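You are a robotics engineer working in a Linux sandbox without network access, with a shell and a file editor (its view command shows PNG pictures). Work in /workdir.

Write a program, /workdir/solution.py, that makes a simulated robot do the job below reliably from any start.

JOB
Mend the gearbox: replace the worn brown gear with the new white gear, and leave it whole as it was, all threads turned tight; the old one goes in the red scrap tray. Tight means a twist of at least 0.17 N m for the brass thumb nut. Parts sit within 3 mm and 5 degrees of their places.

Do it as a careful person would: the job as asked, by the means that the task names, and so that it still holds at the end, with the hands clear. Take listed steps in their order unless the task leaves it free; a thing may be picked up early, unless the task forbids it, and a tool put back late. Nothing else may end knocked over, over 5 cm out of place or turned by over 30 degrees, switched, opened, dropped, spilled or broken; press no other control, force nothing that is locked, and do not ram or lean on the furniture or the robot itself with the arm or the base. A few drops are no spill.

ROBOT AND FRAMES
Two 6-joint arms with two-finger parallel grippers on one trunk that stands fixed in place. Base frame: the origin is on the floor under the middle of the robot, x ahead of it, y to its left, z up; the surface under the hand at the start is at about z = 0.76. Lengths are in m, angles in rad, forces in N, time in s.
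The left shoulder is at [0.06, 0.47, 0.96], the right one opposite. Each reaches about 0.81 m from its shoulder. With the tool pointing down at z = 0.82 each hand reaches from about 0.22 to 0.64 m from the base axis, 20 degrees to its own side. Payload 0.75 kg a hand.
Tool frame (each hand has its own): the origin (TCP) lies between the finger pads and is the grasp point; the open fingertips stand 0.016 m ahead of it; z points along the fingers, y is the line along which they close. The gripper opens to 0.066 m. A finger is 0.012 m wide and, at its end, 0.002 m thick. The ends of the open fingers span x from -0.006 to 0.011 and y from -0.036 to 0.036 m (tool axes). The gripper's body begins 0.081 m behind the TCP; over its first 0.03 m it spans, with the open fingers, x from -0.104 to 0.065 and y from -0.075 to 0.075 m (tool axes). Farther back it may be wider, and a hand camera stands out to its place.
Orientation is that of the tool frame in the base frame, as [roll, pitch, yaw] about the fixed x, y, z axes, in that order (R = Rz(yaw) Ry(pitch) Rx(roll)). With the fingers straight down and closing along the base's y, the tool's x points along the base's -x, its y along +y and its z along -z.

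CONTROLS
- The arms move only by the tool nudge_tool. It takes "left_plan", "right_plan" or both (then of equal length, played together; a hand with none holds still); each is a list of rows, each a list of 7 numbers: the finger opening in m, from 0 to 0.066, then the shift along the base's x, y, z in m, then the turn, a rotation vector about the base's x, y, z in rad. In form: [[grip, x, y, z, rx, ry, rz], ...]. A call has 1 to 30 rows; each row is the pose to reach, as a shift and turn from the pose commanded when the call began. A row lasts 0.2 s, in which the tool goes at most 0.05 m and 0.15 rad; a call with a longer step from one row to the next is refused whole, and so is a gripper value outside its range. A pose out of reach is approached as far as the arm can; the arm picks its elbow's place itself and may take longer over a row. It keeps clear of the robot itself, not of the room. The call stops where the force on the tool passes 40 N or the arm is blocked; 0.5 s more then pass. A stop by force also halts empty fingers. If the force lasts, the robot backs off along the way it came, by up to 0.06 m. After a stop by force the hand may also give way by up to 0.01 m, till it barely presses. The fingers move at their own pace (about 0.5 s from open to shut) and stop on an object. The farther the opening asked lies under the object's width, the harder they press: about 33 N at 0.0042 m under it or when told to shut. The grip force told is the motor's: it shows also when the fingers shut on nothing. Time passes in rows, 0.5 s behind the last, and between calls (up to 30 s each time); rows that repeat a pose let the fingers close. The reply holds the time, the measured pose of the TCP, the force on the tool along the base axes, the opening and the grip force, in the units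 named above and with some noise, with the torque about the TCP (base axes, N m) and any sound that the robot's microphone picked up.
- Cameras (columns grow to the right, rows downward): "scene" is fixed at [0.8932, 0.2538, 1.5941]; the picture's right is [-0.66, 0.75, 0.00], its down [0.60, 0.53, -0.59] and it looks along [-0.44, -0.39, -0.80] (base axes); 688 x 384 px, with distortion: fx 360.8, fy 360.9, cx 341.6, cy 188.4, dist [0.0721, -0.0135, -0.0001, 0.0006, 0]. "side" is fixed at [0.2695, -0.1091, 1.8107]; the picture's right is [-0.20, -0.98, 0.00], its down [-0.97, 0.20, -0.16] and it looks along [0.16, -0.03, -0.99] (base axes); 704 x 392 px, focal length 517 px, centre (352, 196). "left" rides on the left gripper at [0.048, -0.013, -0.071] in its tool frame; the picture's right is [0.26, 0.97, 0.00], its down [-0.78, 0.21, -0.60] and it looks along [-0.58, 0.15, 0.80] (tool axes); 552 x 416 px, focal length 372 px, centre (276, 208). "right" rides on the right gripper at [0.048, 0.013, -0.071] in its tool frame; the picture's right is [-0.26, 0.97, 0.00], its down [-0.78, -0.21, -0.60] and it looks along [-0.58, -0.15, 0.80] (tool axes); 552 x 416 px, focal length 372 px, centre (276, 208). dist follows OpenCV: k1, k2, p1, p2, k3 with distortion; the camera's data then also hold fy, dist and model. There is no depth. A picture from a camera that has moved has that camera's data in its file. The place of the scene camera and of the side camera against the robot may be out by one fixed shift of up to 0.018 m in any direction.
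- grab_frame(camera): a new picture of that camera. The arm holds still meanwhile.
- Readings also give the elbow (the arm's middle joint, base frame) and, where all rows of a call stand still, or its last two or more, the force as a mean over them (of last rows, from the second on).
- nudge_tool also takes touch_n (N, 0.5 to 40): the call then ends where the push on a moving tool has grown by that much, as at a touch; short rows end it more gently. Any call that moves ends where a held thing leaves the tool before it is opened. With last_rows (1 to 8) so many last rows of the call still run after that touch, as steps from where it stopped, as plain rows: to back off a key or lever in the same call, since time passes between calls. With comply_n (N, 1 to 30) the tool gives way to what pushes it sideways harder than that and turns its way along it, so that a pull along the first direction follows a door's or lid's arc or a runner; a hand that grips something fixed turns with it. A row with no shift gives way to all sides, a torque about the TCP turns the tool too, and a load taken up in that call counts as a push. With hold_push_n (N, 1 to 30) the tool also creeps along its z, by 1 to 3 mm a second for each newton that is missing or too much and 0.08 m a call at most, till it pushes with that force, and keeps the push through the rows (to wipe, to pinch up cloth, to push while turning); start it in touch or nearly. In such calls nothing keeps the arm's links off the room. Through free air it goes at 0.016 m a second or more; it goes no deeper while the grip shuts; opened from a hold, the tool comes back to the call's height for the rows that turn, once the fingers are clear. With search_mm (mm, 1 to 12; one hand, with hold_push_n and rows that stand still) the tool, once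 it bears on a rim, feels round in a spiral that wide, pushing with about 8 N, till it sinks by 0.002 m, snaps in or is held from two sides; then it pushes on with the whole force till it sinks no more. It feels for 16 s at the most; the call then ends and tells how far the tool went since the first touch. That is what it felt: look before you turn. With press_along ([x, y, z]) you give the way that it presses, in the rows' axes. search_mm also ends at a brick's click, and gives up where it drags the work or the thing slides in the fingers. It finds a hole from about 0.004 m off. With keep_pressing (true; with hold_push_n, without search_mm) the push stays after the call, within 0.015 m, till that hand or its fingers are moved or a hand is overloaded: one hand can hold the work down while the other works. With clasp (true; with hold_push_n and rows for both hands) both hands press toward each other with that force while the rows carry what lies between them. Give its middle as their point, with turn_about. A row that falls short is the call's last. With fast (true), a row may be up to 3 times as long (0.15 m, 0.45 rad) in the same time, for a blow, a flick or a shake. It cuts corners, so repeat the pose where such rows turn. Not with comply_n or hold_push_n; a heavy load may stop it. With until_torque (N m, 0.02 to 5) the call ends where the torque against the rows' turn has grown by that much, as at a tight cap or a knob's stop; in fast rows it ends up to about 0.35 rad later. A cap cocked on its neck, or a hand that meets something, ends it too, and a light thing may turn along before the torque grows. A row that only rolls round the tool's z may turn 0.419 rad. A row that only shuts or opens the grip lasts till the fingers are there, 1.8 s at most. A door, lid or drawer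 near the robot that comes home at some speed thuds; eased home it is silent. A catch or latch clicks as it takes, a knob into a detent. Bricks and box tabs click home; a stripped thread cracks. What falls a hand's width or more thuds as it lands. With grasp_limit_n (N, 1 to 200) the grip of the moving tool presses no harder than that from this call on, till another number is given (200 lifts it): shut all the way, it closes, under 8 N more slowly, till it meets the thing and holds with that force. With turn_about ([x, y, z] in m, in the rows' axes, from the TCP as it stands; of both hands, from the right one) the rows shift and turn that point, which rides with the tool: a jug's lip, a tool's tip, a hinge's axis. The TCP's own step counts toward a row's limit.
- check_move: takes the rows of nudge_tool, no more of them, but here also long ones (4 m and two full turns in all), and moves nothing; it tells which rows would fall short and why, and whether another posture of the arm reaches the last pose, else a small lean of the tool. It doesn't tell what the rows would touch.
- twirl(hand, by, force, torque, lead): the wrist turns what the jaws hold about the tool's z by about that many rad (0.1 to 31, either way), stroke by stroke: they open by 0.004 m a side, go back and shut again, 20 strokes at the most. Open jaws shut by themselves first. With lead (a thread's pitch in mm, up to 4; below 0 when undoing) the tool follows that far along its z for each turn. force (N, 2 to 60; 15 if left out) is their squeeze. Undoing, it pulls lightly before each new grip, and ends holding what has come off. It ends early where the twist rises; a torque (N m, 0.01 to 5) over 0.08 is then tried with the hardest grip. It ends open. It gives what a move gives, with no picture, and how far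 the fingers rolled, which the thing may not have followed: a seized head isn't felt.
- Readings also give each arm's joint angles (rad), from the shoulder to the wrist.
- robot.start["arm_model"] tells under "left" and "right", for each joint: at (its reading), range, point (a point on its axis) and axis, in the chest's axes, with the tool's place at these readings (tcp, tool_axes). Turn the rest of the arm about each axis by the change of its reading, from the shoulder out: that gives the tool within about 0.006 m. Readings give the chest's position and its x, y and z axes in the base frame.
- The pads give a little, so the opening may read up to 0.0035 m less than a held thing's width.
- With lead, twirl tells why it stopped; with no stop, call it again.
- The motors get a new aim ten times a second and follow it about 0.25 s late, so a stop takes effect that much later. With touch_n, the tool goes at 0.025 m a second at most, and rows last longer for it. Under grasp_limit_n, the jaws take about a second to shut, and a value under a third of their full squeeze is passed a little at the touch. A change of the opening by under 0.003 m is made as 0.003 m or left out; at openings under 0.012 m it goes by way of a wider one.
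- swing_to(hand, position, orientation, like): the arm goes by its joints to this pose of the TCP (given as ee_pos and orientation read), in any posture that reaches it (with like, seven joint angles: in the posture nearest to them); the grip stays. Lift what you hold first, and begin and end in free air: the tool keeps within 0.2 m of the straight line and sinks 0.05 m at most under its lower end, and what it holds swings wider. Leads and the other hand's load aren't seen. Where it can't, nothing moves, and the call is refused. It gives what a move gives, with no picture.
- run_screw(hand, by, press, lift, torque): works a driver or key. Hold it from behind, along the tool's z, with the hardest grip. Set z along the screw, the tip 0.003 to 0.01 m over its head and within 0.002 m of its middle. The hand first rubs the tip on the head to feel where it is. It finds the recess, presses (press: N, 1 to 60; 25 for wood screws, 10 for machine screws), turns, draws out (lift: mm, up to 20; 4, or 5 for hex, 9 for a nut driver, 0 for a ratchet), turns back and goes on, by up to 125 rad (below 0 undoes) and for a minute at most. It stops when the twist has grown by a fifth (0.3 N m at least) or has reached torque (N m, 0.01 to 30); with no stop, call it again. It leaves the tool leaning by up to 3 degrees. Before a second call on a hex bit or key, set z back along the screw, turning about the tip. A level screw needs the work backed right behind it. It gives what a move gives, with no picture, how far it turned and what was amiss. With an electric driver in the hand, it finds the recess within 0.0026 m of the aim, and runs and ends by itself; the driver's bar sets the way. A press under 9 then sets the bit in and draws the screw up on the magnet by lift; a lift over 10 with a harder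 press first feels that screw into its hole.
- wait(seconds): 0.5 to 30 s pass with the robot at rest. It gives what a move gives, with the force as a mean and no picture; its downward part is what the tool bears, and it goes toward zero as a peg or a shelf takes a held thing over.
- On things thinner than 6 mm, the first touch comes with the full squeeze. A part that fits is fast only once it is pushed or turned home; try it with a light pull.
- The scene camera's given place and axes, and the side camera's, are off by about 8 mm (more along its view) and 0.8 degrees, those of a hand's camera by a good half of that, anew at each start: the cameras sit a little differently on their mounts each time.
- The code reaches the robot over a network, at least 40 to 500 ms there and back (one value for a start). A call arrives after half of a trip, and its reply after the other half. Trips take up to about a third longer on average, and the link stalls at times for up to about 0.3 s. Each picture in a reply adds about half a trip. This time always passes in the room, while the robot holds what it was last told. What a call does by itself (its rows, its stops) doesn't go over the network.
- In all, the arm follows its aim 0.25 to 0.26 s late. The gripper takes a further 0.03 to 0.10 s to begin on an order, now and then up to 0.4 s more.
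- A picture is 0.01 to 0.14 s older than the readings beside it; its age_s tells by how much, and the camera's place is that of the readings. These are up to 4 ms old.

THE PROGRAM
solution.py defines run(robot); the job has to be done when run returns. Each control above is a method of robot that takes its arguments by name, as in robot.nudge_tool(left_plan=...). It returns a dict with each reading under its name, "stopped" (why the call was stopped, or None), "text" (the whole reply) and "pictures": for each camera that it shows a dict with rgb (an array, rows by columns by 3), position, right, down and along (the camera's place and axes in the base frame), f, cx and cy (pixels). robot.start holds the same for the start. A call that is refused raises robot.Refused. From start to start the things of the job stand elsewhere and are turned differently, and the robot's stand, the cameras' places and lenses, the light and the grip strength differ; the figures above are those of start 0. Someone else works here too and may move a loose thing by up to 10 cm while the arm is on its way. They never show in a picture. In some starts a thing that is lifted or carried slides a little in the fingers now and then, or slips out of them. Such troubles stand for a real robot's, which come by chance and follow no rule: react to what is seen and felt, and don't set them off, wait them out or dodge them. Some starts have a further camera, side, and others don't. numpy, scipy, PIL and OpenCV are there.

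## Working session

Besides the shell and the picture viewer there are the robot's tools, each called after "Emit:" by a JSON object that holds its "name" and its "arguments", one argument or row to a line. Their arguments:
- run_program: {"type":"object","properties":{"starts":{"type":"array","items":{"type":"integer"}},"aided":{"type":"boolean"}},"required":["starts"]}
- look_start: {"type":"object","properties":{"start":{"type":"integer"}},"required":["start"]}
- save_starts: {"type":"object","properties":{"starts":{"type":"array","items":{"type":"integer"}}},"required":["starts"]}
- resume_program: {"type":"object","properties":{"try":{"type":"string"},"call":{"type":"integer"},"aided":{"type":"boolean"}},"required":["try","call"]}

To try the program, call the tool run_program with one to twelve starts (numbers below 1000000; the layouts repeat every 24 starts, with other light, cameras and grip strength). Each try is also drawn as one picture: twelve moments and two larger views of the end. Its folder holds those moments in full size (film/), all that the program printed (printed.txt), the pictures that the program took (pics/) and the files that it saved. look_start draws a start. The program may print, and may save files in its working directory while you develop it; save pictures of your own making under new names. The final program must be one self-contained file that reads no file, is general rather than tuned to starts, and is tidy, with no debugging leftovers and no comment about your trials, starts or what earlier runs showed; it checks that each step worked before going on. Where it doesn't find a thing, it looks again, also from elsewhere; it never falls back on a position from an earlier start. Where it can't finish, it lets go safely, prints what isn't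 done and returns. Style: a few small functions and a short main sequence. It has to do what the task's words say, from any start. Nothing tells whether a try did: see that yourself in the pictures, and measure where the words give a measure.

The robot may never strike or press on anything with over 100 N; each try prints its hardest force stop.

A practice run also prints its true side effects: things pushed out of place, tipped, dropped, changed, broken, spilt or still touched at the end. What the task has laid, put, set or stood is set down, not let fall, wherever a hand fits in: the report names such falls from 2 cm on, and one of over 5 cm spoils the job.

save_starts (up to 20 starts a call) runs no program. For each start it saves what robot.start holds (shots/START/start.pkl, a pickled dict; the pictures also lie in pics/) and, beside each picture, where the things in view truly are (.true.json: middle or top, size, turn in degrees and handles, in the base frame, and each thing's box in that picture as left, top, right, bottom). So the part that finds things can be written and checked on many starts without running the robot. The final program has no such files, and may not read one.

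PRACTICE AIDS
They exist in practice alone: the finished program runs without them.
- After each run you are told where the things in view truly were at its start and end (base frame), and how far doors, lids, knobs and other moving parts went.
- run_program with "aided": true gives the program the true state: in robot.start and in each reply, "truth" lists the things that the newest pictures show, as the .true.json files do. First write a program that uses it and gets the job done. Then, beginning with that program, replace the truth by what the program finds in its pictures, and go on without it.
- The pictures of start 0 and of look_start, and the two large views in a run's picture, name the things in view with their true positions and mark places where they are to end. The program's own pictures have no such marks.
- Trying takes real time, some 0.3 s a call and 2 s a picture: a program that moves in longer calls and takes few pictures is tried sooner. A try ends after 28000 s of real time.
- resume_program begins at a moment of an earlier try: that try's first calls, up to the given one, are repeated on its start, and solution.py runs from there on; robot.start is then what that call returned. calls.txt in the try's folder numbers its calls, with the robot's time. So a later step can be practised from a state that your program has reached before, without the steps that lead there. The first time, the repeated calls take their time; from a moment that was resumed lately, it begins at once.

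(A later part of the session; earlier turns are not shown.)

```bash
cd /workdir; cat src/d_find.py; cat build.py
```

```text
# ---------------------------------------------------------------- finding things

class Part:
    """A part of the gearbox. Its profile holds radius and height of its outermost corners. Its measures are: the
    opening at which it is held, how low on it the fingertips may go, its place in the gearbox, and its height
    when it rests on its pin's tip. All are given in mm."""

    def __init__(self, name, shape, profile, measures, fitted=True):
        self.name, self.shape, self.fitted = name, shape, fitted
        self.radii, self.heights = np.array(profile).T * MM
        self.width, self.floor, self.x, self.seat, self.tip = np.array(measures) * MM
        self.top = self.heights[-1]
        self.foot = (0.045 * (shape is COVER), 0, 0)  # where its height is taken; the cover may hang at this end
        self.pose = None  # where it was last seen off the gearbox
        self.z = self.seat  # and how high it was last seen on its pin
        self.hindered = False  # whether something was in its way when it was last to be set down

    @property
    def seated(self):
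        return self.z < self.seat + (3.5 if self.shape is GEAR else 2.4) * MM

    @property
    def tumbled(self):
        return not self.fitted and self.pose is not None and tilt(self.pose) > 0.8

    @property
    def upturned(self):
        return self.shape is COVER and self.tumbled and tilt(self.pose) > 2.4

    @property
    def opening(self):
        if self.shape is GEAR and self.tumbled:
            return 0.052
        return 0.066 if self.shape is COVER and not self.upturned else 0.046 if self.x < 0 else 0.036

    def bottom(self, frame):
        """The height of its lowest point when it has this pose."""
        return frame[2, 3] + min(self.heights * frame[2, 2] - self.radii * np.sin(tilt(frame)))

    def grasp(self, roll=0.0, lean=0.0):
        """The tool's pose in the part's frame."""
        frame = turn(z=roll) @ DOWN @ turn(y=lean) @ shift(z=-12 * MM)
        tips = apply(frame, np.array([(-3, 0, 17.4), (9, 0, 17.4)]) * MM)
        return shift(z=self.floor + 1.2 * MM - tips[:, 2].min()) @ frame

    def grips(self, lean):
        """The tool's poses that take the part as it lies, at this angle to its axis."""
        rolls = (0, np.pi) if self.shape is COVER else ROUND + np.arctan2(*self.pose[2, 1::-1])
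        waist = shift(z=self.heights[self.radii == self.radii.max()].mean())
        grips = [self.grasp(roll, lean) for roll in rolls]
        if self.upturned:  # by an end wall, about which it can be rolled onto its side
            pinch = turn(z=np.pi / 2) @ DOWN @ turn(y=lean) @ shift(-3 * MM, 0, 3 * MM)
            grips = [shift(end[0], 0, -3 * MM) @ turn(z=roll) @ pinch for end in END_WALLS for roll in rolls]
        elif self.shape is COVER:  # also by its upper side, between the top and the rim
            side = waist @ turn(x=-np.copysign(np.pi / 2, self.pose[2, 1])) @ shift(-8 * MM, 0, 0.03)
            grips += [side @ turn(z=roll) @ DOWN @ turn(y=lean) for roll in rolls]
        elif self.tumbled:
            grips = [waist @ turn(z=roll) @ DOWN @ turn(y=lean) @ shift(z=-12 * MM) for roll in rolls]
        grips = self.pose @ grips
        lifts = [self.bottom(self.pose) + 1.2 * MM - lowest_tip(grip, self.opening) for grip in grips]
        return [shift(z=max(0, lift)) @ grip for grip, lift in zip(grips, lifts)
                if lift < 5 * MM and grip[2, 2] < -0.68]

    def bite(self, hold):
        """Its point that lies midway between the jaws when it has this pose in them, and its width there."""
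        if self.shape is COVER and abs(hold[1, 0]) > 0.7:
            return END_WALLS[abs(apply(hold, END_WALLS)[:, 1]).argmin()], 2 * MM
        return (0, 0, self.top / 2), self.top if endwise(hold) else self.width

    def postures(self):
        """Ways in which it may rest: upright, leaning on something, on a side, or upside down."""
        if self.shape is COVER:
            turns = [turn(z=a * np.pi / 30) @ turn(x=side) @ shift(8 * MM) for a in range(30) for side in ROUND[::6]]
        else:
            sides = 0.38, *np.arctan2(np.diff(self.heights), np.diff(self.radii))
            turns = [turn(), turn(z=np.pi / 28)] + [turn(z=a) @ turn(y=side) for side in sides for a in ROUND[::2]]
            turns += [DOWN] * (self.shape is not COLLAR)
        frames = [way @ shift(z=-self.top / 2) for way in turns]
        return [shift(z=-self.bottom(frame)) @ frame for frame in frames]


def lowest_tip(tool, width):
    return apply(tool, finger_points(width, FINGER[:2]))[..., 2].min()


def endwise(hold):
    """Whether a part with this pose in the tool's frame is gripped by its top and bottom."""
    return abs(hold[1, 2]) > 0.7


class Gearbox:
    def __init__(self):
        self.pose = self.height = None
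        self.knob = Part("knob", KNOB, [(7, 0), (10.7, 15.8), (10.7, 25)], (20.3, 8.5, 8, 18, 30))
        self.nuts = [Part("thumb nut", NUT, [(6.9, 1), (12.4, 9), (12.4, 19.2)], (23.5, 5.5, x, 0, 12))
                     for x in (46, -46)]
        self.cover = Part("cover", COVER, [(28, 0), (28, 30)], (55.1, 11.4, 8, -30, 2))
        self.collar = Part("collar", COLLAR, [(10, 0), (10, 12)], (17.4, 0, 8, -17.6, 30))
        self.worn, self.new = (Part(name, GEAR, [(18, 0), (18, 9), (8, 21)], (13.9, 9, 8, -36.6, 30), fitted)
                               for name, fitted in (("worn gear", True), ("new gear", False)))
        self.parts = [self.knob, *self.nuts, self.cover, self.collar, self.worn, self.new]

    def shape(self, unsure=None):
        """What shows of the gearbox as it is now; an unsure part only hides things."""
        shape = FRAME if self.cover.fitted else FRAME + RIM
        for part in self.parts:
            if part.fitted:
                shown = COVER_TOP if part.shape is COVER else part.shape
                if part is unsure or part.shape is GEAR:
                    shown = Shape(solids=shown.solids)
                shape += shown.moved(part.x / MM, part.seat / MM)
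        return shape

    def loose(self, but):
        """The other parts that are known to lie about."""
        return [part for part in self.parts if part is not but and part.pose is not None and not part.fitted]

    def middles(self, but):
        """Where the middles of the other round parts show."""
        frames = [(part, part.pose) for part in self.loose(but)]
        frames += [(part, self.on_pin(part, part.z)) for part in self.parts
                   if part.fitted and not (self.cover.fitted and part.seat < 0)]
        return [apply(frame, (0, 0, part.top / 2)) for part, frame in frames if part.shape is not COVER]

    def stand_at(self, frame):
        self.pose, self.height = level(frame), frame[2, 3]

    def on_pin(self, part, z):
        return self.pose @ shift(part.x, 0, z)

    def solids(self):
        """Its bulk, in the base frame."""
        bulk = self.shape().solids + [prism(PLATE, -86, -79), prism(CASE, -79, -42),
                                      prism(oblong(200, 228, 12, 22), -39, -29)]
        return [planes @ inv(self.pose) for planes in bulk]

    def ridge(self):
        """Points on its highest parts."""
        points = [(x, y, 22) for x in range(90, 190, 20) for y in (0, 20, 40)] + [(8, 0, 44), (46, 0, 19), (-46, 0, 19)]
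        return apply(self.pose, np.array(points) * MM)


class Chart:
    """The table from above, as some pictures show it."""
    STEP = 0.003

    def __init__(self, height=TABLE):
        x, y = np.meshgrid(np.arange(0.14, 0.7, self.STEP), np.arange(-0.86, 0.86, self.STEP), indexing="ij")
        self.points = np.stack([x, y, 0 * x + height], -1)
        self.layers = np.zeros((0, *self.points.shape), np.float32)

    def add(self, view, solids=()):
        layer = view.colours(self.points.reshape(-1, 3), solids).reshape(1, *self.points.shape)
        self.layers = np.vstack([self.layers, layer])
        return self

    def cell(self, points):
        index = ((np.asarray(points)[..., :2] - self.points[0, 0, :2]) / self.STEP).round().astype(int)
        return tuple(np.moveaxis(np.clip(index, 0, np.array(self.points.shape[:2]) - 1), -1, 0))

    def tints(self):
        """Redness and hue, which the light's strength doesn't change."""
        red, green, blue = np.moveaxis(self.layers, -1, 0)
        return np.log(red / green), (green - blue) / np.maximum(red - blue, 1)

    def wood(self):
        """The tints of the bare table."""
        redness, hue = self.tints()
        brown = (redness > 0.3) & (hue > 0.15)
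        return np.median(redness[brown]), np.median(hue[brown])

    def bare(self):
        (redness, hue), wood = self.tints(), self.wood()
        mask = ((abs(redness - wood[0]) < 0.17) & (hue > 0.5 * wood[1])).any(0)
        return cv2.morphologyEx(mask.astype(np.uint8), cv2.MORPH_CLOSE, np.ones((4, 4)))

    def room(self, mask):
        """How far each cell lies from the nearest one outside a mask."""
        return cv2.distanceTransform(np.pad(mask, 1), cv2.DIST_L2, 5)[1:-1, 1:-1] * self.STEP

    def patches(self, mask):
        """Middle, short and long side, heading and filled share of a mask's patches, largest first."""
        mask = cv2.morphologyEx(mask.any(0).astype(np.uint8), cv2.MORPH_OPEN, np.ones((3, 3)))
        mask = cv2.morphologyEx(mask, cv2.MORPH_CLOSE, np.ones((7, 7)))
        found = []
        for border in sorted(cv2.findContours(mask, cv2.RETR_EXTERNAL, cv2.CHAIN_APPROX_SIMPLE)[0],
                             key=cv2.contourArea, reverse=True):
            (column, row), sides, angle = cv2.minAreaRect(border)
            found.append((self.points[0, 0] + np.array([row, column, 0]) * self.STEP, *np.sort(sides) * self.STEP,
                          -np.radians(angle), cv2.contourArea(border) / (np.prod(sides) + 1)))
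        return found


def nearest(hands, place):
    return min(hands, key=lambda hand: hand.radius(place))


def blue_patch(view):
    """The largest patch that is much bluer than the table, if it is large enough for the gearbox's plate."""
    chart = Chart(TABLE + 0.007).add(view)
    blueness = np.log(chart.layers[..., 2] / chart.layers[..., 0])
    wood = np.median(np.r_[blueness[blueness < -0.6], -1])
    patches = chart.patches(blueness > max(0.04, wood + 1.2))
    return patches[0] if patches and patches[0][2] > 0.06 else None


def spot_gearbox(view, box, patch):
    """Looks for the gearbox on a blue patch, and tries the best fit the other way round too."""
    def fit(guess):
        found, share = view.match(shape, [guess], 60, 2 * FREE)
        return share * min(1, 1.6 * view.share_shown(shape, found)), found

    shape = box.shape()
    fits = [fit(shift(*patch[0][:2], BOX_TOP) @ turn(z=patch[3] + quarter * np.pi / 2 + nudge) @ shift(x, -0.016))
            for quarter in range(4) for nudge in (-0.12, 0, 0.12) for x in (0, -0.055, -0.11)]
    best = max(fits, key=lambda fit: fit[0])
    return max(best, fit(best[1] @ turn(z=np.pi)), key=lambda fit: fit[0])


def find_gearbox(hands, box, first=()):
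    """Searches the table for the gearbox."""
    for place in [*first, *[(x, y, TABLE) for x in (0.48, 0.36, 0.6) for y in (-0.12, 0.12, -0.4, 0.4)]]:
        hand = nearest(hands, place)
        for distance, roll in ((0.36, 0), (0.33, 0), (0.3, 0.7), (0.3, -0.7)):
            view = hand.look_at(place, distance, roll=roll)
            patch = blue_patch(view)
            if patch is None:
                break
            share, found = spot_gearbox(view, box, patch)
            if share > 0.72:
                return box.stand_at(found)
            place = found[:3, 3] if share > 0.5 else patch[0]
    raise Setback("the gearbox can't be found")


def sight(view, box, unsure=None):
    """Brings the gearbox's pose up to date from a close picture, if that shows it well.
    Such a picture tells little about height, so the known one is kept where it fits."""
    shape = box.shape(unsure)
    found, share = view.track(shape, at_height(box.pose, box.height), UPRIGHT)
    flat = view.fit(shape, at_height(level(found), box.height), FLAT)
    if flat[1] > share - 0.08:
        found, share = flat
    sure = share > (0.47 if norm(gap(box.pose, found)[:2]) < 4 * MM else 0.6)
    if sure:
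        box.pose = level(found)
    return sure


CALIBRATION = [(0.24, 0, 0.1, 0, 0.066), (0.18, -0.9, 0.1, 0.1, 0.05), (0.2, -1.5, 0.3, -0.15, 0.066),
               (0.22, 0, 0.4, 0.2, 0.04), (0.2, 1.5, 0.3, 0.15, 0.066), (0.18, 0.9, 0.1, -0.2, 0.05),
               (0.17, 0, 0, 0, 0.066)]


def calibrate(hand, box):
    """Finds the joints' offsets and the camera's seat by looking at the gearbox from several sides."""
    sights, fingers = [], []
    for distance, roll, lean, aside, hand.opening in CALIBRATION:
        view = hand.look_at(box.pose[:3, 3], distance, roll=roll, lean=lean, aside=aside)
        matches = hand.find_fingers(view)[1]
        found, share = view.track(box.shape(), box.pose, reach=80)
        if share < 0.6:
            guesses = [box.pose @ turn(z=a) @ shift(z=z) for a in np.linspace(-0.1, 0.1, 5) for z in (-0.02, 0, 0.02)]
            found, share = view.match(box.shape(), guesses, 80, 2 * FREE)
        fingers += [(view, *matches)] if matches else []
        if share > 0.55:
            sights.append((hand.joints, hand.read, inv(view.camera) @ found))
            adjust(hand, box, sights, fingers)
    if len(sights) < 4:
        raise Setback("the gearbox doesn't show well")


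def adjust(hand, box, sights, fingers):
    def unpack(x):
        return x[:6], hand.drawn_mount @ twist(x[6:12]), shift(*x[12:15]) @ start @ turn(z=x[15])

    def errors(x):
        offsets, mount, frame = unpack(x)
        result = [x[:12] / np.repeat([0.03, 0.03, 6 * MM, 0.012], 3), [(frame[2, 3] - BOX_TOP) / (3 * MM)]]
        for joints, read, seen in sights:
            miss = untwist(inv(frame) @ hand.correction(joints, offsets) @ read @ mount @ seen)
            result.append(miss / np.repeat([0.4 * MM, 0.002], 3))
        for view, points, found, normal in fingers:
            result.append(((view.pixel(apply(inv(mount), points)) - found) * normal).sum(1) / 3)
        return np.concatenate(result)

    start = box.pose
    hand.offsets, hand.mount, found = unpack(least_squares(errors, np.zeros(16), loss="soft_l1", x_scale=0.01).x)
    box.stand_at(found)


def survey(hand, box):
    """Charts the table within the hand's reach."""
    chart = Chart()
    hand.opening = 0.066
    for x, y in ((0.46, 0.1), (0.5, 0.38), (0.42, 0.64), (0.33, 0.62), (0.33, 0.38), (0.33, 0.14), (0.34, -0.06)):
        chart.add(hand.look_at((x, y * hand.sign, TABLE), 0.33, lean=-0.2), box.solids())
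    return chart


def red_square(chart, wood):
    redness, hue = chart.tints()
    for middle, short, long, _, filled in chart.patches((redness > 0.3) & (hue < 0.45 * wood[1])):
        if 0.098 < short and long < min(0.145, short + 0.022) and filled > 0.8:
            return middle
    return None


def around(place, *radii):
    """A place and places in rings about it."""
    return [np.array(place)] + [place + radius * np.array([np.cos(a), np.sin(a), 0])
                                for radius in radii for a in np.arange(6) * np.pi / 3]


def find_tray(hand, box, wood, near):
    chart = Chart(TABLE + 0.014)
    for place in around(near, 0.07, 0.16):
        middle = red_square(chart.add(hand.look_at(place, 0.3, lean=-0.2), box.solids()), wood)
        if middle is not None:
            return middle
    raise Setback("the scrap tray can't be found")


def looks_white(view, found):
    face = view.colours(apply(found, np.array([(*corner, z) for corner in circle(12.5) for z in (0, 9)]) * MM),
                        [planes @ inv(found) for planes in GEAR.solids])
    return not np.isnan(face).all() and np.nanpercentile(face.min(1) / face.max(1), 20) > 0.53


TILE = np.array([shift(x * MM, y * MM) for x in range(-24, 25, 3) for y in range(-24, 25, 3)])


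def tile_guesses(view, box, part):
    """A part's likeliest pose in each of its postures on each tile of the table and of the gearbox."""
    case = np.array([(x, y, 3 if box.cover.fitted else -35) for x in (-46, 0, 46) for y in (-14, 14)]) * MM
    places = np.vstack([Chart(TABLE + 0.004).points[::16, ::16].reshape(-1, 3), apply(box.pose, case)])
    places = places[norm(places - view.camera[:3, 3], axis=1) < 1.7 * (view.camera[2, 3] - TABLE)]
    places = places[~np.isnan(view.colours(places + [0, 0, 0.012])[:, 0])]
    return [view.choose(part.shape, TILE @ shift(*place) @ posture) for posture in part.postures() for place in places]


def arrow_guesses(view):
    """The cover's likeliest poses, in many attitudes, under each red patch that could be its arrow."""
    red, green, blue = np.moveaxis(view.rgb + 4.0, -1, 0)
    mask = (red > 1.8 * green) & (green - blue < 0.15 * (red - blue))
    _, _, sizes, middles = cv2.connectedComponentsWithStats(mask.astype(np.uint8))
    attitudes = [turn(z=yaw) @ turn(y=pitch) @ turn(x=roll) @ shift(0.0235, 0, -0.03)
                 for yaw in np.arange(36) * np.pi / 18
                 for pitch, roll in [(0.3, 0), (-0.3, 0)] + [(0, roll) for roll in (-1.57, -0.4, 0, 0.4, 1.57)]]
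    guesses = []
    for size, middle in sorted(zip(sizes[:, 4], middles.tolist()), key=lambda patch: abs(np.log(patch[0] / 400)))[:4]:
        ray = view.camera[:3, :3] @ np.r_[(middle - view.centre) / view.focal, 1]
        depths = np.sqrt(150 / size) * MM * view.focal * np.arange(0.7, 1.2, 0.02)
        places = np.array([shift(*view.camera[:3, 3] + depth * ray) for depth in depths])
        places = places[abs(places[:, 2, 3] - TABLE - 0.09) < 0.08]
        guesses += [view.choose(COVER, places @ attitude) for attitude in attitudes if len(places)]
    return guesses


def perch_guesses(view, box):
    """The cover's likeliest poses when it hangs askew over the shaft."""
    attitudes = [turn(z=yaw) @ turn(y=pitch) @ turn(x=roll) @ shift(0.008, 0, -0.015) for yaw in np.arange(-5, 6) * 0.1
                 for pitch in (-0.15, 0, 0.15) for roll in (-1.15, -0.95, -0.75, 0.75, 0.95, 1.15)]
    return [view.choose(COVER, box.pose @ TILE @ shift(z=0.004) @ attitude) for attitude in attitudes]


def spot_part(view, box, part, *hints):
    """Looks for a part all over a picture; gives its likeliest pose and how well that is borne out."""
    def way(point):
        return (point - view.camera[:3, 3]) / norm(point - view.camera[:3, 3])

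    def likeliest(guesses):
        return [guess for guess, _ in sorted(guesses, key=lambda guess: -guess[1])[:60]]

    guesses, best = likeliest(tile_guesses(view, box, part)), (None, 0.0)
    if part.shape is COVER:
        guesses = guesses[:15] + [guess @ shift(-16 * MM) @ turn(z=np.pi) for guess in guesses[:15]]
        guesses += likeliest(arrow_guesses(view) + perch_guesses(view, box))
    for guess in guesses + [view.sweep(part.shape, hint, 25) for hint in hints]:
        found = view.match(part.shape, [guess], 3, FREE * (1 + 2 * (part.shape is COVER)))[0]
        if part.shape is GEAR and tilt(found) > 2.8 and view.colours(found[None, :3, 3]).min() > 170:
            guess = found @ shift(z=9 * MM) @ DOWN  # no dark bore in the middle of its face: the hub is on top
            found = view.match(GEAR, [guess], 3)[0]
        share = view.proof(part.shape, found) * min(1, 1.3 * view.share_shown(part.shape, found))
        share -= (0.13 if part.shape is COVER and tilt(found) < 2.6 else 0.05) * (tilt(found) > 0.6)
        if part.shape is GEAR and looks_white(view, found) != (part is box.new):
            share -= 0.25
        middle = apply(found, (0, 0, part.top / 2))
        taken = any(norm(np.cross(way(middle), other - middle)) < 9 * MM for other in box.middles(part))
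        if part.shape is COVER:  # the open case looks much like it
            taken = (abs(apply(inv(box.pose), middle) / MM - [0, 0, -60]) < [70, 40, 30]).all()
        if share > best[1] and not taken and abs(found[2, 3] - guess[2, 3]) < 0.02 and tilt(inv(guess) @ found) < 0.4:
            best = found, share
    return best
import sys,pickle,base64,zlib,glob,argparse
p=argparse.ArgumentParser(); p.add_argument('--final',action='store_true'); p.add_argument('--resume',nargs='*'); p.add_argument('--last',type=int,default=99); p.add_argument('--extra'); a=p.parse_args()
src=''.join(open(f).read() for f in sorted(glob.glob('src/[a-y]_*.py')))
open('core.py','w').write(src)
if not a.final:
    src+=open('src/z_dev.py').read()+f'\nLAST={a.last}\nRESUME=None\nRESUMES={{}}\nimport zlib\n'
    for r in a.resume or ():
        f,t=(r+':0').split(':')[:2]
        raw=open(f,'rb').read(); print('resume at call',pickle.loads(raw)['calls'])
        src+='RESUMES[%s]=%r\n'%(t,base64.b64encode(zlib.compress(raw)))
    if a.extra: src+=open(a.extra).read()
else: src=''.join(l for l in src.splitlines(True) if not l.lstrip().startswith('log('))
open('solution.py','w').write(src)
```

```bash
cd /workdir; cat src/a_geometry.py; cat src/z_dev.py; cat drop5.py; ls runs | tail -5; ls runs/$(ls runs | tail -1)
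```

```text
"""Swaps the gearbox's worn gear for the new one and puts the gearbox together again.

Things are found by fitting their edges to the hand cameras' pictures. Poses are 4x4 matrices in
the base frame; shapes are written in mm. The gearbox's frame lies on top of its cover, with x
toward the motor. A part's frame lies at the foot of its bore.
"""
from contextlib import suppress

import cv2
import numpy as np
from numpy.linalg import inv, norm
from scipy.linalg import eigvalsh
from scipy.optimize import least_squares
from scipy.spatial import ConvexHull
from scipy.spatial.transform import Rotation

MM = 0.001
TABLE = 0.76
BOX_TOP = TABLE + 0.086
CARRY = 0.935  # height of the tool at which a held part clears the gearbox


class Unfinished(Exception):
    """A step could not be done."""


class Setback(Exception):
    """A step went wrong and is worth another go."""


# ---------------------------------------------------------------- poses

def pose(rotation=np.eye(3), place=(0, 0, 0)):
    result = np.eye(4)
    result[:3, :3], result[:3, 3] = rotation, place
    return result


def shift(x=0.0, y=0.0, z=0.0):
    return pose(place=(x, y, z))


def turn(x=0.0, y=0.0, z=0.0):
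    return pose(Rotation.from_rotvec([x, y, z]).as_matrix())


def twist(vector):
    return shift(*vector[:3]) @ turn(*vector[3:])


def untwist(frame):
    return np.r_[frame[:3, 3], Rotation.from_matrix(frame[:3, :3]).as_rotvec()]


def apply(frame, points):
    return np.asarray(points) @ frame[:3, :3].T + frame[:3, 3]


def gap(start, end):
    """Shift and rotation vector, along the base's axes, from one pose to another."""
    return np.r_[end[:3, 3] - start[:3, 3], untwist(end @ inv(start))[3:]]


def heading(frame):
    return np.arctan2(frame[1, 0], frame[0, 0])


def tilt(frame):
    return np.arccos(np.clip(frame[2, 2], -1, 1))


def level(frame):
    return shift(*frame[:3, 3]) @ turn(z=heading(frame))


def at_height(frame, z):
    return shift(z=z - frame[2, 3]) @ frame


def wrap(angle):
    return (angle + np.pi) % (2 * np.pi) - np.pi


DOWN = turn(y=np.pi)
ROUND = np.arange(24) * np.pi / 12


# ---------------------------------------------------------------- shapes

def segment(a, b, step=2.0):
    """Points along a straight edge, each followed by the edge's direction."""
    a, b = np.array(a, float), np.array(b, float)
    count = max(1, int(norm(b - a) / step))
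    points = a + np.outer((np.arange(count) + 0.5) / count, b - a)
    return np.hstack([points * MM, np.tile((b - a) / norm(b - a), (count, 1))])


def contour(corners, z, step=2.0):
    return np.vstack([segment((*corners[i - 1], z), (*corners[i], z), step) for i in range(len(corners))])


def oblong(x0, x1, y0, y1):
    return [(x0, y0), (x1, y0), (x1, y1), (x0, y1)]


def circle(radius, x=0.0, count=16):
    return [(x + radius * np.cos(a), radius * np.sin(a)) for a in np.arange(count) * 2 * np.pi / count]


def ring(radius, z, x=0.0):
    count = max(12, int(radius * 3.2))
    return contour(circle(radius / np.cos(np.pi / count), x, count), z, 100)


def solid(points, grow=-0.4):
    """The planes that bound the convex hull of some points."""
    planes = np.unique(ConvexHull(np.array(points) * MM).equations.round(6), axis=0)
    return planes - [0, 0, 0, grow * MM]


def prism(corners, z0, z1):
    return solid([(*corner, z) for corner in corners for z in (z0, z1)])


def walls(x0, x1, half, thick, z0, z1):
    """The four walls of an oblong box."""
    sides = [(x, x + thick, -half, half) for x in (x0, x1 - thick)]
    sides += [(x0, x1, y, y + thick) for y in (-half, half - thick)]
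    return [prism(oblong(*side), z0, z1) for side in sides]


def hidden(eye, points, solids):
    result = np.zeros(len(points), bool)
    for planes in solids:
        rate = (points - eye) @ planes[:, :3].T + 1e-12
        crossing = -(planes[:, :3] @ eye + planes[:, 3]) / rate
        enter = np.where(rate < 0, crossing, -np.inf).max(1)
        leave = np.where(rate > 0, crossing, np.inf).min(1)
        result |= (enter < leave) & (enter < 1) & (leave > 0)
    return result


class Shape:
    """Sharp edges, upright cylinders (x, radius, z0, z1), the solids that can hide them, and rounded
    rims (x, radius, z), of which only the half that is an outline makes an edge."""

    def __init__(self, edges=(), posts=(), solids=(), rims=()):
        self.edges, self.posts, self.solids, self.rims = list(edges), list(posts), list(solids), list(rims)

    def __add__(self, other):
        return Shape(self.edges + other.edges, self.posts + other.posts, self.solids + other.solids,
                     self.rims + other.rims)

    def moved(self, x, z):
        return Shape([edge + [x * MM, 0, z * MM, 0, 0, 0] for edge in self.edges],
                     [(at + x, radius, z0 + z, z1 + z) for at, radius, z0, z1 in self.posts],
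                     [planes @ shift(-x * MM, 0, -z * MM) for planes in self.solids],
                     [(at + x, radius, top + z) for at, radius, top in self.rims])

    def outline(self, eye):
        """The edges that show from a point of view."""
        edges = list(self.edges)
        for x, radius, z0, z1 in self.posts:
            way = eye[:2] / MM - [x, 0]
            spread = np.arccos(min(1, radius / (norm(way) + 1e-9)))
            for angle in np.arctan2(way[1], way[0]) + np.array([spread, -spread]):
                flank = x + radius * np.cos(angle), radius * np.sin(angle)
                edges.append(segment((*flank, z0), (*flank, z1)))
        for x, radius, z in self.rims:
            rim = ring(radius, z, x)
            edges.append(rim[(rim[:, :2] - [x * MM, 0]) @ (eye[:2] - [x * MM, 0]) * (eye[2] - z * MM) < 0])
        edges = np.vstack(edges)
        return edges[~hidden(eye, edges[:, :3], self.solids)]


def drum(radius, z0, z1):
    return Shape([ring(radius, z0), ring(radius, z1)], [(0, radius, z0, z1)], [prism(circle(radius), z0, z1)])


def pin(x, radius, top):
    return Shape([ring(2, top, x)], [(x, radius, -37, top - 2)], [prism(circle(radius, x), -40, top - 1)])


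def finger_edges(width):
    lines = [((0.5, -0.07, 17.2), (8, 0.08, 17.5), 0.9), ((10, 4.13, 12), (19.1, 24.9, -35), 1.7),
             ((-2.78, 0.46, 12), (-20, 5.2, -35), 1.7)]
    return Shape([segment(*[(x, side * (width / MM / 2 + y), z) for x, y, z in (a, b)], step)
                  for a, b, step in lines for side in (1, -1)])


FINGER = np.array([(17.5, 0, 8.5, 1.5), (12, -3, 10.2, 4.2), (-55, -28, 23, 34)])  # z, x from, x to, thickness


def finger_points(width, cuts=FINGER, count=2):
    """Points on the inner and outer edges of some cuts through the two fingers."""
    return np.array([[(x, side * (width / MM / 2 + y), z) for z, x0, x1, thick in cuts
                      for x in np.linspace(x0, x1, count) for y in (0, thick)] for side in (1, -1)]) * MM


def finger_solids(width):
    return [solid(points / MM, 0.5) for points in finger_points(width)]


TEETH = [(radius * np.cos(angle), radius * np.sin(angle)) for k in range(28)
         for radius, angle in zip((16, 17.95, 17.95, 16), (k + np.array([-0.4, -0.16, 0.16, 0.4])) * np.pi / 14)]
ARROW = [(-38.8, 1.94), (-20.8, 1.94), (-20.8, 6.7), (-9.2, 0), (-20.8, -6.7), (-20.8, -1.94), (-38.8, -1.94)]
LID = oblong(-65.6, 49.6, -28.05, 28.05)
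HOLLOW = oblong(-63.1, 47.1, -25.55, 25.55)
CASE = oblong(-57.6, 57.6, -28.05, 28.05)
PLATE = oblong(-75.4, 186, -44.3, 75.8)

GEAR = drum(8, 9, 21) + Shape([ring(3.16, 0), ring(3.16, 21), contour(TEETH, 0), contour(TEETH, 9)],
                              solids=[prism(circle(15.5), 0, 9), prism(circle(18.6), 3.8, 5.2)])
COLLAR = drum(10, 0, 12) + Shape([ring(3.3, 0), ring(3.3, 12)])
NUT = drum(6.9, 1, 9) + drum(12.45, 9, 19.2) + Shape([ring(3.07, 1), ring(3.07, 19.2)])
KNOB = Shape([ring(3.1, 0), ring(7, 0), ring(7, 12.3), ring(10.65, 15.8)], [(0, 7, 0, 12.3), (0, 10.7, 16.1, 24.5)],
             [prism(circle(7), 0, 17), prism(circle(10.7), 15.8, 25)], [(0, 10.65, 25.1)])
COVER_TOP = Shape([contour(LID, 30, 2.3), contour(ARROW, 30.5)] + [ring(3.55, 30, x) for x in (-54, 0, 38)],
                  solids=[prism(LID, 0, 30)])
COVER = Shape(COVER_TOP.edges + [contour(LID, 0, 2.3), contour(HOLLOW, 0, 2.3), contour(HOLLOW, 27, 2.3)]
              + [segment((*corner, 0), (*corner, 30)) for corner in LID] + [ring(3.3, 27, x) for x in (-54, 0, 38)],
              solids=[prism(LID, 27, 30)] + walls(-65.6, 49.6, 28.05, 2.5, 0, 30))
END_WALLS = np.array([(-64.5, 0, 0), (48.5, 0, 0)]) * MM
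MOTOR = solid([(x, 17 + y, z - 34) for y, z in circle(50) for x in (88, 200)])
FRAME = (Shape([contour(PLATE, -79, 4.2), contour(CASE, -42, 3.8)],
               solids=[prism(CASE, -42, -38), MOTOR, prism(oblong(88, 200, -30, 60), -79, -34),
                       prism(oblong(57, 90, 8, 32), -46, -22)])
         + pin(8, 3, 30) + pin(46, 2.85, 12) + pin(-46, 2.85, 12))
RIM = Shape([contour(oblong(-57.5, 57.5, -28, 28), -30, 2.3), contour(oblong(-55.5, 55.5, -26, 26), -30, 2.3),
             ring(2.3, -29, -21.3)], solids=walls(-57.5, 57.5, 28, 2, -42, -30))


# ================= DEV WRAPPER =================
import pickle, time, traceback, sys, base64
np.set_printoptions(precision=2, suppress=True, linewidth=170)
LOG = open('log.txt', 'w', buffering=1)
ST = dict(calls=0, pics=0, t=0.0, job=None, truth=None)
def log(*a): print('[%d p%d t%.0f]' % (ST['calls'], ST['pics'], ST['t']), *a, file=LOG)
_print = print
def print(*a, **k):
    if not k: log(*a)
    _print(*a, **k)
class Spy:
    def __init__(s, robot): s.robot = robot; s.start = robot.start; s.Refused = robot.Refused
    def __getattr__(s, name):
        def call(**kw):
            r = getattr(s.robot, name)(**kw); ST['calls'] += 1; ST['t'] = r.get('time', ST['t'])
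            if name == 'grab_frame': ST['truth'] = r.get('truth')
            if r.get('stopped'): log('      STOP', r['stopped'][:150])
            snd = [l for l in r.get('text', '').split('\n') if 'sound' in l or 'heard' in l]
            if snd: log('      SOUND', snd, [(k, v) for k, v in r.items() if 'heard' in k or 'sound' in k])
            return r
        return call
def state(h):
    job = ST['job']; T = h.tool; inbox = job.box.pose is not None and norm(T[:2, 3] - job.box.pose[:2, 3]) < .075
    L = inv(job.box.pose) @ T if inbox else T
    return '%s %s %s z%s F%s w%.1f' % (h.side[0], 'G' if inbox else 'W', np.round(L[:3, 3] * 1000, 1), np.round(np.degrees(L[:2, 2]), 1), h.reading('force'), h.width * 1000)
def trace(cls, name, show):
    f = getattr(cls, name)
    def g(s, *a, **k):
        r = f(s, *a, **k); m = show(s, r, *a, **k)
        if m: log(m)
        return r
    setattr(cls, name, g)
for n in ('line', 'settle'): trace(Hand, n, lambda s, r, T, *a, n=n, **k: '    %s miss %s %s' % (n, np.round(-gap(s.tool, T)[:3] * 1000, 1), state(s)))
trace(Hand, 'grip', lambda s, r, *a, **k: '    grip ' + state(s) + ' ff %.1f' % s.reading('finger_force'))
trace(Hand, 'send', lambda s, r, *a, **k: k and k != dict(grasp_limit_n=200) and '    send %s %s M%s q6 %.2f' % (k, state(s), s.reading('torque'), s.roll))
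_check = Job.check_hold
def check_hold(s, h, v):
    DEPTH[0] += 1
    try: ok = _check(s, h, v)
    finally: DEPTH[0] -= 1
    b = v.blinds; v.blinds = b[:2]; v.fit(h.part.shape, h.tool @ h.hold, HELD / 10, (2,)); v.blinds = b
    return ok
Job.check_hold = check_hold
trace(Job, 'check_hold', lambda s, r, h, v: '    hold %s tilt %s' % (h.hold[:3, 3] * 1000, np.degrees(h.hold[:2, 2])))
trace(Job, 'free_spot', lambda s, r, part, *a: '  spot %s %s' % (part.name, r * 1000))
_look = Hand.look
def look(s):
    v = _look(s); ST['pics'] += 1; v.number = ST['pics']; v.marks = []
    job = ST['job']
    pickle.dump(dict(rgb=cv2.imencode('.png', v.rgb)[1], f=v.focal, camera=v.camera, tool=s.tool, mount=s.mount, width=s.width, side=s.side, truth=ST['truth'],
                     box=job.box.pose, fitted=[p.fitted for p in job.box.parts], part=s.part and s.part.name, hold=s.hold, call=ST['calls'], reply={k: x for k, x in s.reply.items() if k not in ('pictures', 'text', 'truth')}), open('v%03d.pkl' % v.number, 'wb'))
    return v
Hand.look = look
MOVES = []
_line = Hand.line
def line(s, T, *a, **k):
    d = dict(side=s.side, q0=s.joints, f0=s.reading('force'), m0=s.reading('torque'), want=s.inverse(T), part=s.part and s.part.name, fitted=s.part and s.part.fitted, call=ST['calls'], model=s.model)
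    r = _line(s, T, *a, **k); MOVES.append(dict(d, q1=s.joints, f1=s.reading('force'), m1=s.reading('torque'))); pickle.dump(MOVES, open('moves.pkl', 'wb'))
    return r
Hand.line = line
DEPTH = [0]
def shape_name(shape): return {id(globals()[k]): k for k in ('GEAR', 'COLLAR', 'NUT', 'KNOB', 'COVER')}.get(id(shape), 'box' if shape.posts else 'fingers')
def overlay(v, shape, P, share):
    if not hasattr(v, 'im'): v.im = cv2.resize(v.rgb[:, :, ::-1], None, fx=1.5, fy=1.5, interpolation=cv2.INTER_CUBIC); v.n = 0
    for u in v.edges(shape, inv(v.camera) @ P)[1]: cv2.circle(v.im, tuple((((u + .5) * 1.5 - .5) * 16).astype(int)), 12, (0, 255, 0) if share > .55 else (255, 0, 255), -1, cv2.LINE_AA, 4)
    v.n += 1; cv2.putText(v.im, '%s %.2f' % (shape_name(shape), share), (5, 610 - 22 * v.n), 0, .7, (0, 255, 255), 2); cv2.imwrite('o%03d.jpg' % v.number, v.im)
def outer(name):
    f = getattr(View, name)
    def g(s, shape, *a, **k):
        DEPTH[0] += 1
        try: r = f(s, shape, *a, **k)
        finally: DEPTH[0] -= 1
        if not DEPTH[0]:
            overlay(s, shape, *r); log('      %s %s %.2f at %s tilt %.1f yaw %.1f' % (name, shape_name(shape), r[1], np.round(r[0][:3, 3] * 1000, 1), np.degrees(tilt(r[0])), np.degrees(heading(r[0]))))
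        return r
    setattr(View, name, g)
for n in ('fit', 'match', 'track'): outer(n)
_spot = spot_part
def spot_part(v, box, part, *h):
    DEPTH[0] += 1
    try: r = _spot(v, box, part, *h)
    finally: DEPTH[0] -= 1
    if r[0] is not None: overlay(v, part.shape, *r); log('      spot %s %.2f at %s tilt %.1f' % (part.name, r[1], np.round(r[0][:3, 3] * 1000, 1), np.degrees(tilt(r[0]))))
    return r
_sight = sight
def sight(v, box, unsure=None):
    DEPTH[0] += 1
    try: r = _sight(v, box, unsure)
    finally: DEPTH[0] -= 1
    DEPTH[0] += 1; s = v.fit(box.shape(unsure), box.pose, UPRIGHT * [.01, .01, .01, 1, 1, .01], (2,))[1]; DEPTH[0] -= 1
    overlay(v, box.shape(unsure), box.pose, s); log('      track box %.2f at %s yaw %.1f %s' % (s, np.round(box.pose[:3, 3] * 1000, 1), np.degrees(heading(box.pose)), '' if r else 'UNSURE'))
    return r
_search = Job.search
def search(s, part):
    _search(s, part); log('   FOUND', part.name, part.pose[:3, 3] * 1000, 'tilt %.0f' % np.degrees(tilt(part.pose)), 'G', apply(inv(s.box.pose), part.pose[:3, 3]) * 1000)
Job.search = search
def chart_picture(job):
    c = job.chart
    with np.errstate(all='ignore'): im = np.nan_to_num(np.nanmedian(c.layers, 0)).clip(0, 255).astype(np.uint8)[:, :, ::-1].copy()
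    for b in cv2.findContours(c.bare(), cv2.RETR_LIST, cv2.CHAIN_APPROX_NONE)[0]: im[b[:, 0, 1], b[:, 0, 0]] = (0, 255, 0)
    for P in [job.box.pose]: im[c.cell(apply(P, contour(PLATE, 0)[:, :3]))] = (255, 255, 0)
    for p in [p.pose[:3, 3] for p in job.box.parts if p.pose is not None and not p.fitted] + [job.tray]: cv2.circle(im, tuple(int(k) for k in c.cell(p)[::-1]), 4, (255, 0, 255), 1)
    cv2.imwrite('chart.png', im[::-1, ::-1])
def dump(job, k):
    hs = [(h.robot, h.reply) for h in job.hands]
    def plain(o): return {a: b for a, b in o.__dict__.items() if a not in ('robot', 'reply', 'shape', 'part', 'other')}
    pickle.dump(dict(step=k, calls=ST['calls'], hands=[dict(plain(h), part=h.part and job.box.parts.index(h.part)) for h in job.hands], parts=[plain(p) for p in job.box.parts], box=job.box.pose,
                     job={a: b for a, b in job.__dict__.items() if a not in ('hands', 'box', 'chart', 'refused')}, chart=job.chart and job.chart.layers.astype(np.float16)), open('state%02d.pkl' % k, 'wb'))
def restore(robot, d):
    robot.start = dict(robot.start, arm_model={h['side']: h['model'] for h in d['hands']})
    job = Job(robot); job.hands.sort(key=lambda h: h.side != d['hands'][0]['side'])
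    for p, x in zip(job.box.parts, d['parts']): p.pose, p.fitted, p.z = x['pose'], x['fitted'], x.get('z', p.z)
    for h, x in zip(job.hands, d['hands']): h.__dict__.update(x); h.part = None if x['part'] is None else job.box.parts[x['part']]
    job.box.stand_at(d['box']); job.__dict__.update(d['job'])
    if d['chart'] is not None: job.chart = Chart(); job.chart.layers = d['chart'].astype(np.float32)
    ST['calls'] = d['calls']
    return job
def run(robot):
    import warnings; warnings.simplefilter('ignore'); cv2.setNumThreads(1)
    robot = Spy(robot); t0 = time.time()
    global RESUME
    if RESUMES: RESUME = pickle.loads(zlib.decompress(base64.b64decode(RESUMES[min(RESUMES, key=lambda t: abs(t - robot.start['time']))])))
    job = restore(robot, RESUME) if RESUME else Job(robot); ST['job'] = job
    try:
        for k, (step, *parts) in enumerate(steps(job)):
            if k < (RESUME['step'] if RESUME else 0): continue
            if k >= LAST: break
            dump(job, k); log('STEP', k, step.__name__, *[p.name for p in parts], 'real %.0f cpu %.0f' % (time.time() - t0, time.process_time()))
            (job.attempt if hasattr(job, 'attempt') else lambda f, *a: f(*a))(step, *parts)
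            if job.chart: chart_picture(job)
            if k < 2: log('  offsets', np.degrees(job.hand.offsets), 'mount', job.hand.mount[:3, 3] * 1000, 'box', job.box.pose[:3, 3] * 1000, np.degrees(heading(job.box.pose)), 'tray', job.tray)
        print('DONE real %.0f' % (time.time() - t0))
    except Exception as e:
        log(traceback.format_exc()); print('FAILED in step', k, repr(e))
        if isinstance(e, Unfinished):
            with suppress(Unfinished): job.attempt(job.withdraw)
import random, zlib
def toss(s, part):
    if not ST.pop('armed', False): return
    rng = ST['rng']; hand = s.hand; ST['armed'] = True
    s.fetch(part); ST.pop('armed')
    for _ in range(200):
        place = np.array([rng.uniform(0.38, 0.52), s.box.pose[1, 3] + hand.sign * rng.uniform(0.05, 0.42), 0.93])
        target = shift(*place) @ turn(z=rng.uniform(-3.1, 3.1)) @ DOWN @ turn(x=rng.choice((-1, 1)) * rng.uniform(0.5, 1.0)) @ turn(y=rng.uniform(-0.3, 0.3))
        target = hand.raised(target); q = hand.inverse(target)
        if (JOINTS[0] < q).all() and (q < JOINTS[1]).all() and hand.stretch(target) < 0.55 and apply(target, BODY)[:, 2].min() > 0.9 and target[0, 3] > 0.38: break
    hand.travel(target); hand.part = None; hand.grip(0.066); hand.part = part
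    print('DROP', np.round(hand.tool[:3, 3] * 1000)); hand.grip(0)
Job.toss = toss
_attempt = Job.attempt
def attempt(s, step, *parts):
    if 'rng' not in ST: ST['rng'] = random.Random(zlib.crc32(next(iter(s.hand.robot.start['pictures'].values()))['rgb'].tobytes()))
    ST['armed'] = step == s.toss
    return _attempt(s, step, *parts)
Job.attempt = attempt
_steps = steps
def steps(job):
    s = _steps(job)
    return [s[0]] + s[2:6] + [(job.toss, job.box.cover)] * 2 + [(job.put_on, job.box.cover)]
040_start87
040_start88
040_start89
040_start91
040_start94
calls.txt
chart.png
film
film.png
log.txt
moves.pkl
o001.jpg
o002.jpg
o003.jpg
o004.jpg
o005.jpg
o006.jpg
o007.jpg
o008.jpg
o009.jpg
o010.jpg
o022.jpg
o023.jpg
o024.jpg
o025.jpg
o026.jpg
o027.jpg
o028.jpg
o029.jpg
o030.jpg
o031.jpg
o032.jpg
o033.jpg
o034.jpg
o035.jpg
o036.jpg
o037.jpg
o038.jpg
o039.jpg
o040.jpg
o041.jpg
o042.jpg
o043.jpg
o044.jpg
o045.jpg
o046.jpg
o047.jpg
o048.jpg
o049.jpg
o050.jpg
o051.jpg
o052.jpg
o053.jpg
o054.jpg
o055.jpg
o056.jpg
o057.jpg
o058.jpg
o059.jpg
o060.jpg
o061.jpg
o062.jpg
o063.jpg
o064.jpg
o065.jpg
o066.jpg
o067.jpg
o068.jpg
o069.jpg
o070.jpg
o071.jpg
o072.jpg
o073.jpg
o074.jpg
o075.jpg
o076.jpg
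o077.jpg
o078.jpg
o079.jpg
o080.jpg
o081.jpg
o082.jpg
o083.jpg
o084.jpg
o085.jpg
o086.jpg
o087.jpg
o088.jpg
o089.jpg
o090.jpg
o091.jpg
o092.jpg
o093.jpg
o094.jpg
o095.jpg
o096.jpg
o097.jpg
o098.jpg
o099.jpg
o100.jpg
o101.jpg
o102.jpg
o103.jpg
o104.jpg
o105.jpg
o106.jpg
o107.jpg
o108.jpg
o109.jpg
o110.jpg
o111.jpg
o112.jpg
o113.jpg
o114.jpg
o115.jpg
pics
printed.txt
solution.py
state00.pkl
state01.pkl
state02.pkl
state03.pkl
state04.pkl
state05.pkl
state06.pkl
state07.pkl
v001.pkl
v002.pkl
v003.pkl
v004.pkl
v005.pkl
v006.pkl
v007.pkl
v008.pkl
v009.pkl
v010.pkl
v011.pkl
v012.pkl
v013.pkl
v014.pkl
v015.pkl
v016.pkl
v017.pkl
v018.pkl
v019.pkl
v020.pkl
v021.pkl
v022.pkl
v023.pkl
v024.pkl
v025.pkl
v026.pkl
v027.pkl
v028.pkl
v029.pkl
v030.pkl
v031.pkl
v032.pkl
v033.pkl
v034.pkl
v035.pkl
v036.pkl
v037.pkl
v038.pkl
v039.pkl
v040.pkl
v041.pkl
v042.pkl
v043.pkl
v044.pkl
v045.pkl
v046.pkl
v047.pkl
v048.pkl
v049.pkl
v050.pkl
v051.pkl
v052.pkl
v053.pkl
v054.pkl
v055.pkl
v056.pkl
v057.pkl
v058.pkl
v059.pkl
v060.pkl
v061.pkl
v062.pkl
v063.pkl
v064.pkl
v065.pkl
v066.pkl
v067.pkl
v068.pkl
v069.pkl
v070.pkl
v071.pkl
v072.pkl
v073.pkl
v074.pkl
v075.pkl
v076.pkl
v077.pkl
v078.pkl
v079.pkl
v080.pkl
v081.pkl
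v082.pkl
v083.pkl
v084.pkl
v085.pkl
v086.pkl
v087.pkl
v088.pkl
v089.pkl
v090.pkl
v091.pkl
v092.pkl
v093.pkl
v094.pkl
v095.pkl
v096.pkl
v097.pkl
v098.pkl
v099.pkl
v100.pkl
v101.pkl
v102.pkl
v103.pkl
v104.pkl
v105.pkl
v106.pkl
v107.pkl
v108.pkl
v109.pkl
v110.pkl
v111.pkl
v112.pkl
v113.pkl
v114.pkl
v115.pkl
```

```bash
cd /workdir; for s in 80 82; do echo == $s; grep -n -E "STEP|Setback|PLAN|FOUND|DROP" runs/040_start$s/log.txt | tail -32 | cut -c1-200; done
```

```text
== 80
1:[0 p0 t0] STEP 0 prepare real 0 cpu 0
65:[36 p18 t72] STEP 1 take_off knob real 114 cpu 12
87:[55 p25 t111] STEP 2 take_off thumb nut real 173 cpu 14
156:[126 p39 t261] STEP 3 take_off thumb nut real 405 cpu 16
234:[206 p53 t432] STEP 4 take_off cover real 634 cpu 19
254:[225 p60 t477] STEP 5 toss cover real 692 cpu 20
264:[236 p63 t502] DROP [ 389. -346.  940.]
265:[237 p63 t504] Setback: the cover slipped out of the fingers
275:[249 p67 t541]    FOUND cover [ 436.1  -360.2   789.79] tilt 170 G [213.67 -77.74 -50.45]
278:[249 p67 t541]    PLAN 6.69 right tilt 170 32.037304461100625 [ 7.61 43.13 82.95  2.4  87.41  5.77]
296:[270 p74 t619]    FOUND cover [ 417.37 -560.94  782.53] tilt 90 G [ 411.27 -117.78  -57.71]
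299:[270 p74 t619]    PLAN 2.84 right tilt 90 0.46089232029197036 [-11.6   20.11 113.16  -1.1   48.57  50.14]
321:[293 p82 t696]    FOUND cover [ 420.18 -557.69  755.08] tilt 0 G [ 408.34 -114.63  -85.16]
322:[293 p82 t696] STEP 6 toss cover real 1247 cpu 102
323:[295 p82 t711] Setback: the right arm doesn't get where it should
332:[306 p86 t749]    FOUND cover [ 420.   -557.36  755.13] tilt 0 G [ 407.77 -114.87  -85.58]
333:[308 p86 t766] Setback: the right arm doesn't get where it should
342:[319 p90 t806]    FOUND cover [ 420.03 -557.69  754.97] tilt 0 G [ 407.97 -115.07  -85.57]
343:[321 p90 t823] Setback: the right arm doesn't get where it should
352:[332 p94 t864]    FOUND cover [ 419.88 -557.73  755.15] tilt 0 G [ 408.02 -115.84  -85.27]
353:[334 p94 t880] Setback: the right arm doesn't get where it should
362:[345 p98 t920]    FOUND cover [ 420.28 -557.62  754.93] tilt 0 G [ 408.15 -113.49  -85.68]
363:[347 p98 t937] Setback: the right arm doesn't get where it should
372:[358 p102 t976]    FOUND cover [ 420.16 -557.74  755.01] tilt 0 G [ 408.59 -114.84  -85.39]
373:[360 p102 t992] Setback: the right arm doesn't get where it should
382:[371 p106 t1032]    FOUND cover [ 420.35 -557.69  754.75] tilt 0 G [ 407.98 -115.75  -85.72]
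383:[373 p106 t1048] Setback: the right arm doesn't get where it should
392:[384 p110 t1084]    FOUND cover [ 419.9  -557.7   755.08] tilt 0 G [ 407.71 -114.9   -85.58]
393:[386 p110 t1100] Setback: the right arm doesn't get where it should
== 82
1:[0 p0 t0] STEP 0 prepare real 0 cpu 0
65:[34 p17 t60] STEP 1 take_off knob real 99 cpu 12
87:[53 p24 t96] STEP 2 take_off thumb nut real 152 cpu 13
157:[125 p39 t232] STEP 3 take_off thumb nut real 366 cpu 16
227:[197 p54 t372] STEP 4 take_off cover real 561 cpu 19
247:[216 p61 t410] STEP 5 toss cover real 613 cpu 20
260:[228 p65 t431] DROP [ 396. -521.  949.]
261:[229 p65 t432] Setback: the cover slipped out of the fingers
271:[241 p69 t468]    FOUND cover [ 525.26 -437.74  783.6 ] tilt 180 G [293.9   33.76 -57.92]
274:[241 p69 t468]    PLAN 6.37 right tilt 180 42.303086187161014 [ -13.92   36.41  102.92   75.48   34.25 -112.48]
296:[265 p78 t544]    FOUND cover [ 390.33 -533.33  783.21] tilt 90 G [ 377.36 -108.99  -58.31]
299:[265 p78 t544]    PLAN 2.95 right tilt 90 0.5527992063927482 [-12.42  12.35 125.96   4.    40.43 -85.43]
320:[287 p86 t614]    FOUND cover [ 367.42 -549.7   755.44] tilt 0 G [ 391.66 -133.24  -86.08]
321:[287 p86 t614] STEP 6 toss cover real 1149 cpu 106
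322:[289 p86 t631] Setback: the right arm doesn't get where it should
331:[300 p90 t669]    FOUND cover [ 367.06 -549.61  755.73] tilt 0 G [ 391.66 -133.72  -85.76]
332:[302 p90 t684] Setback: the right arm doesn't get where it should
341:[313 p94 t722]    FOUND cover [ 366.95 -549.49  755.55] tilt 1 G [ 391.38 -134.74  -85.85]
342:[315 p94 t738] Setback: the right arm doesn't get where it should
351:[326 p98 t776]    FOUND cover [ 367.31 -549.64  755.66] tilt 0 G [ 391.69 -133.15  -85.97]
352:[328 p98 t792] Setback: the right arm doesn't get where it should
361:[339 p102 t832]    FOUND cover [ 367.12 -549.54  755.49] tilt 0 G [ 391.17 -134.26  -86.04]
362:[341 p102 t848] Setback: the right arm doesn't get where it should
371:[352 p106 t886]    FOUND cover [ 367.06 -549.57  755.76] tilt 0 G [ 391.57 -133.66  -85.49]
372:[354 p106 t903] Setback: the right arm doesn't get where it should
381:[365 p110 t943]    FOUND cover [ 366.94 -549.61  755.54] tilt 0 G [ 391.53 -133.37  -85.81]
382:[367 p110 t959] Setback: the right arm doesn't get where it should
391:[378 p114 t995]    FOUND cover [ 367.01 -549.9   755.42] tilt 1 G [ 391.68 -134.26  -86.23]
392:[380 p114 t1010] Setback: the right arm doesn't get where it should
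```

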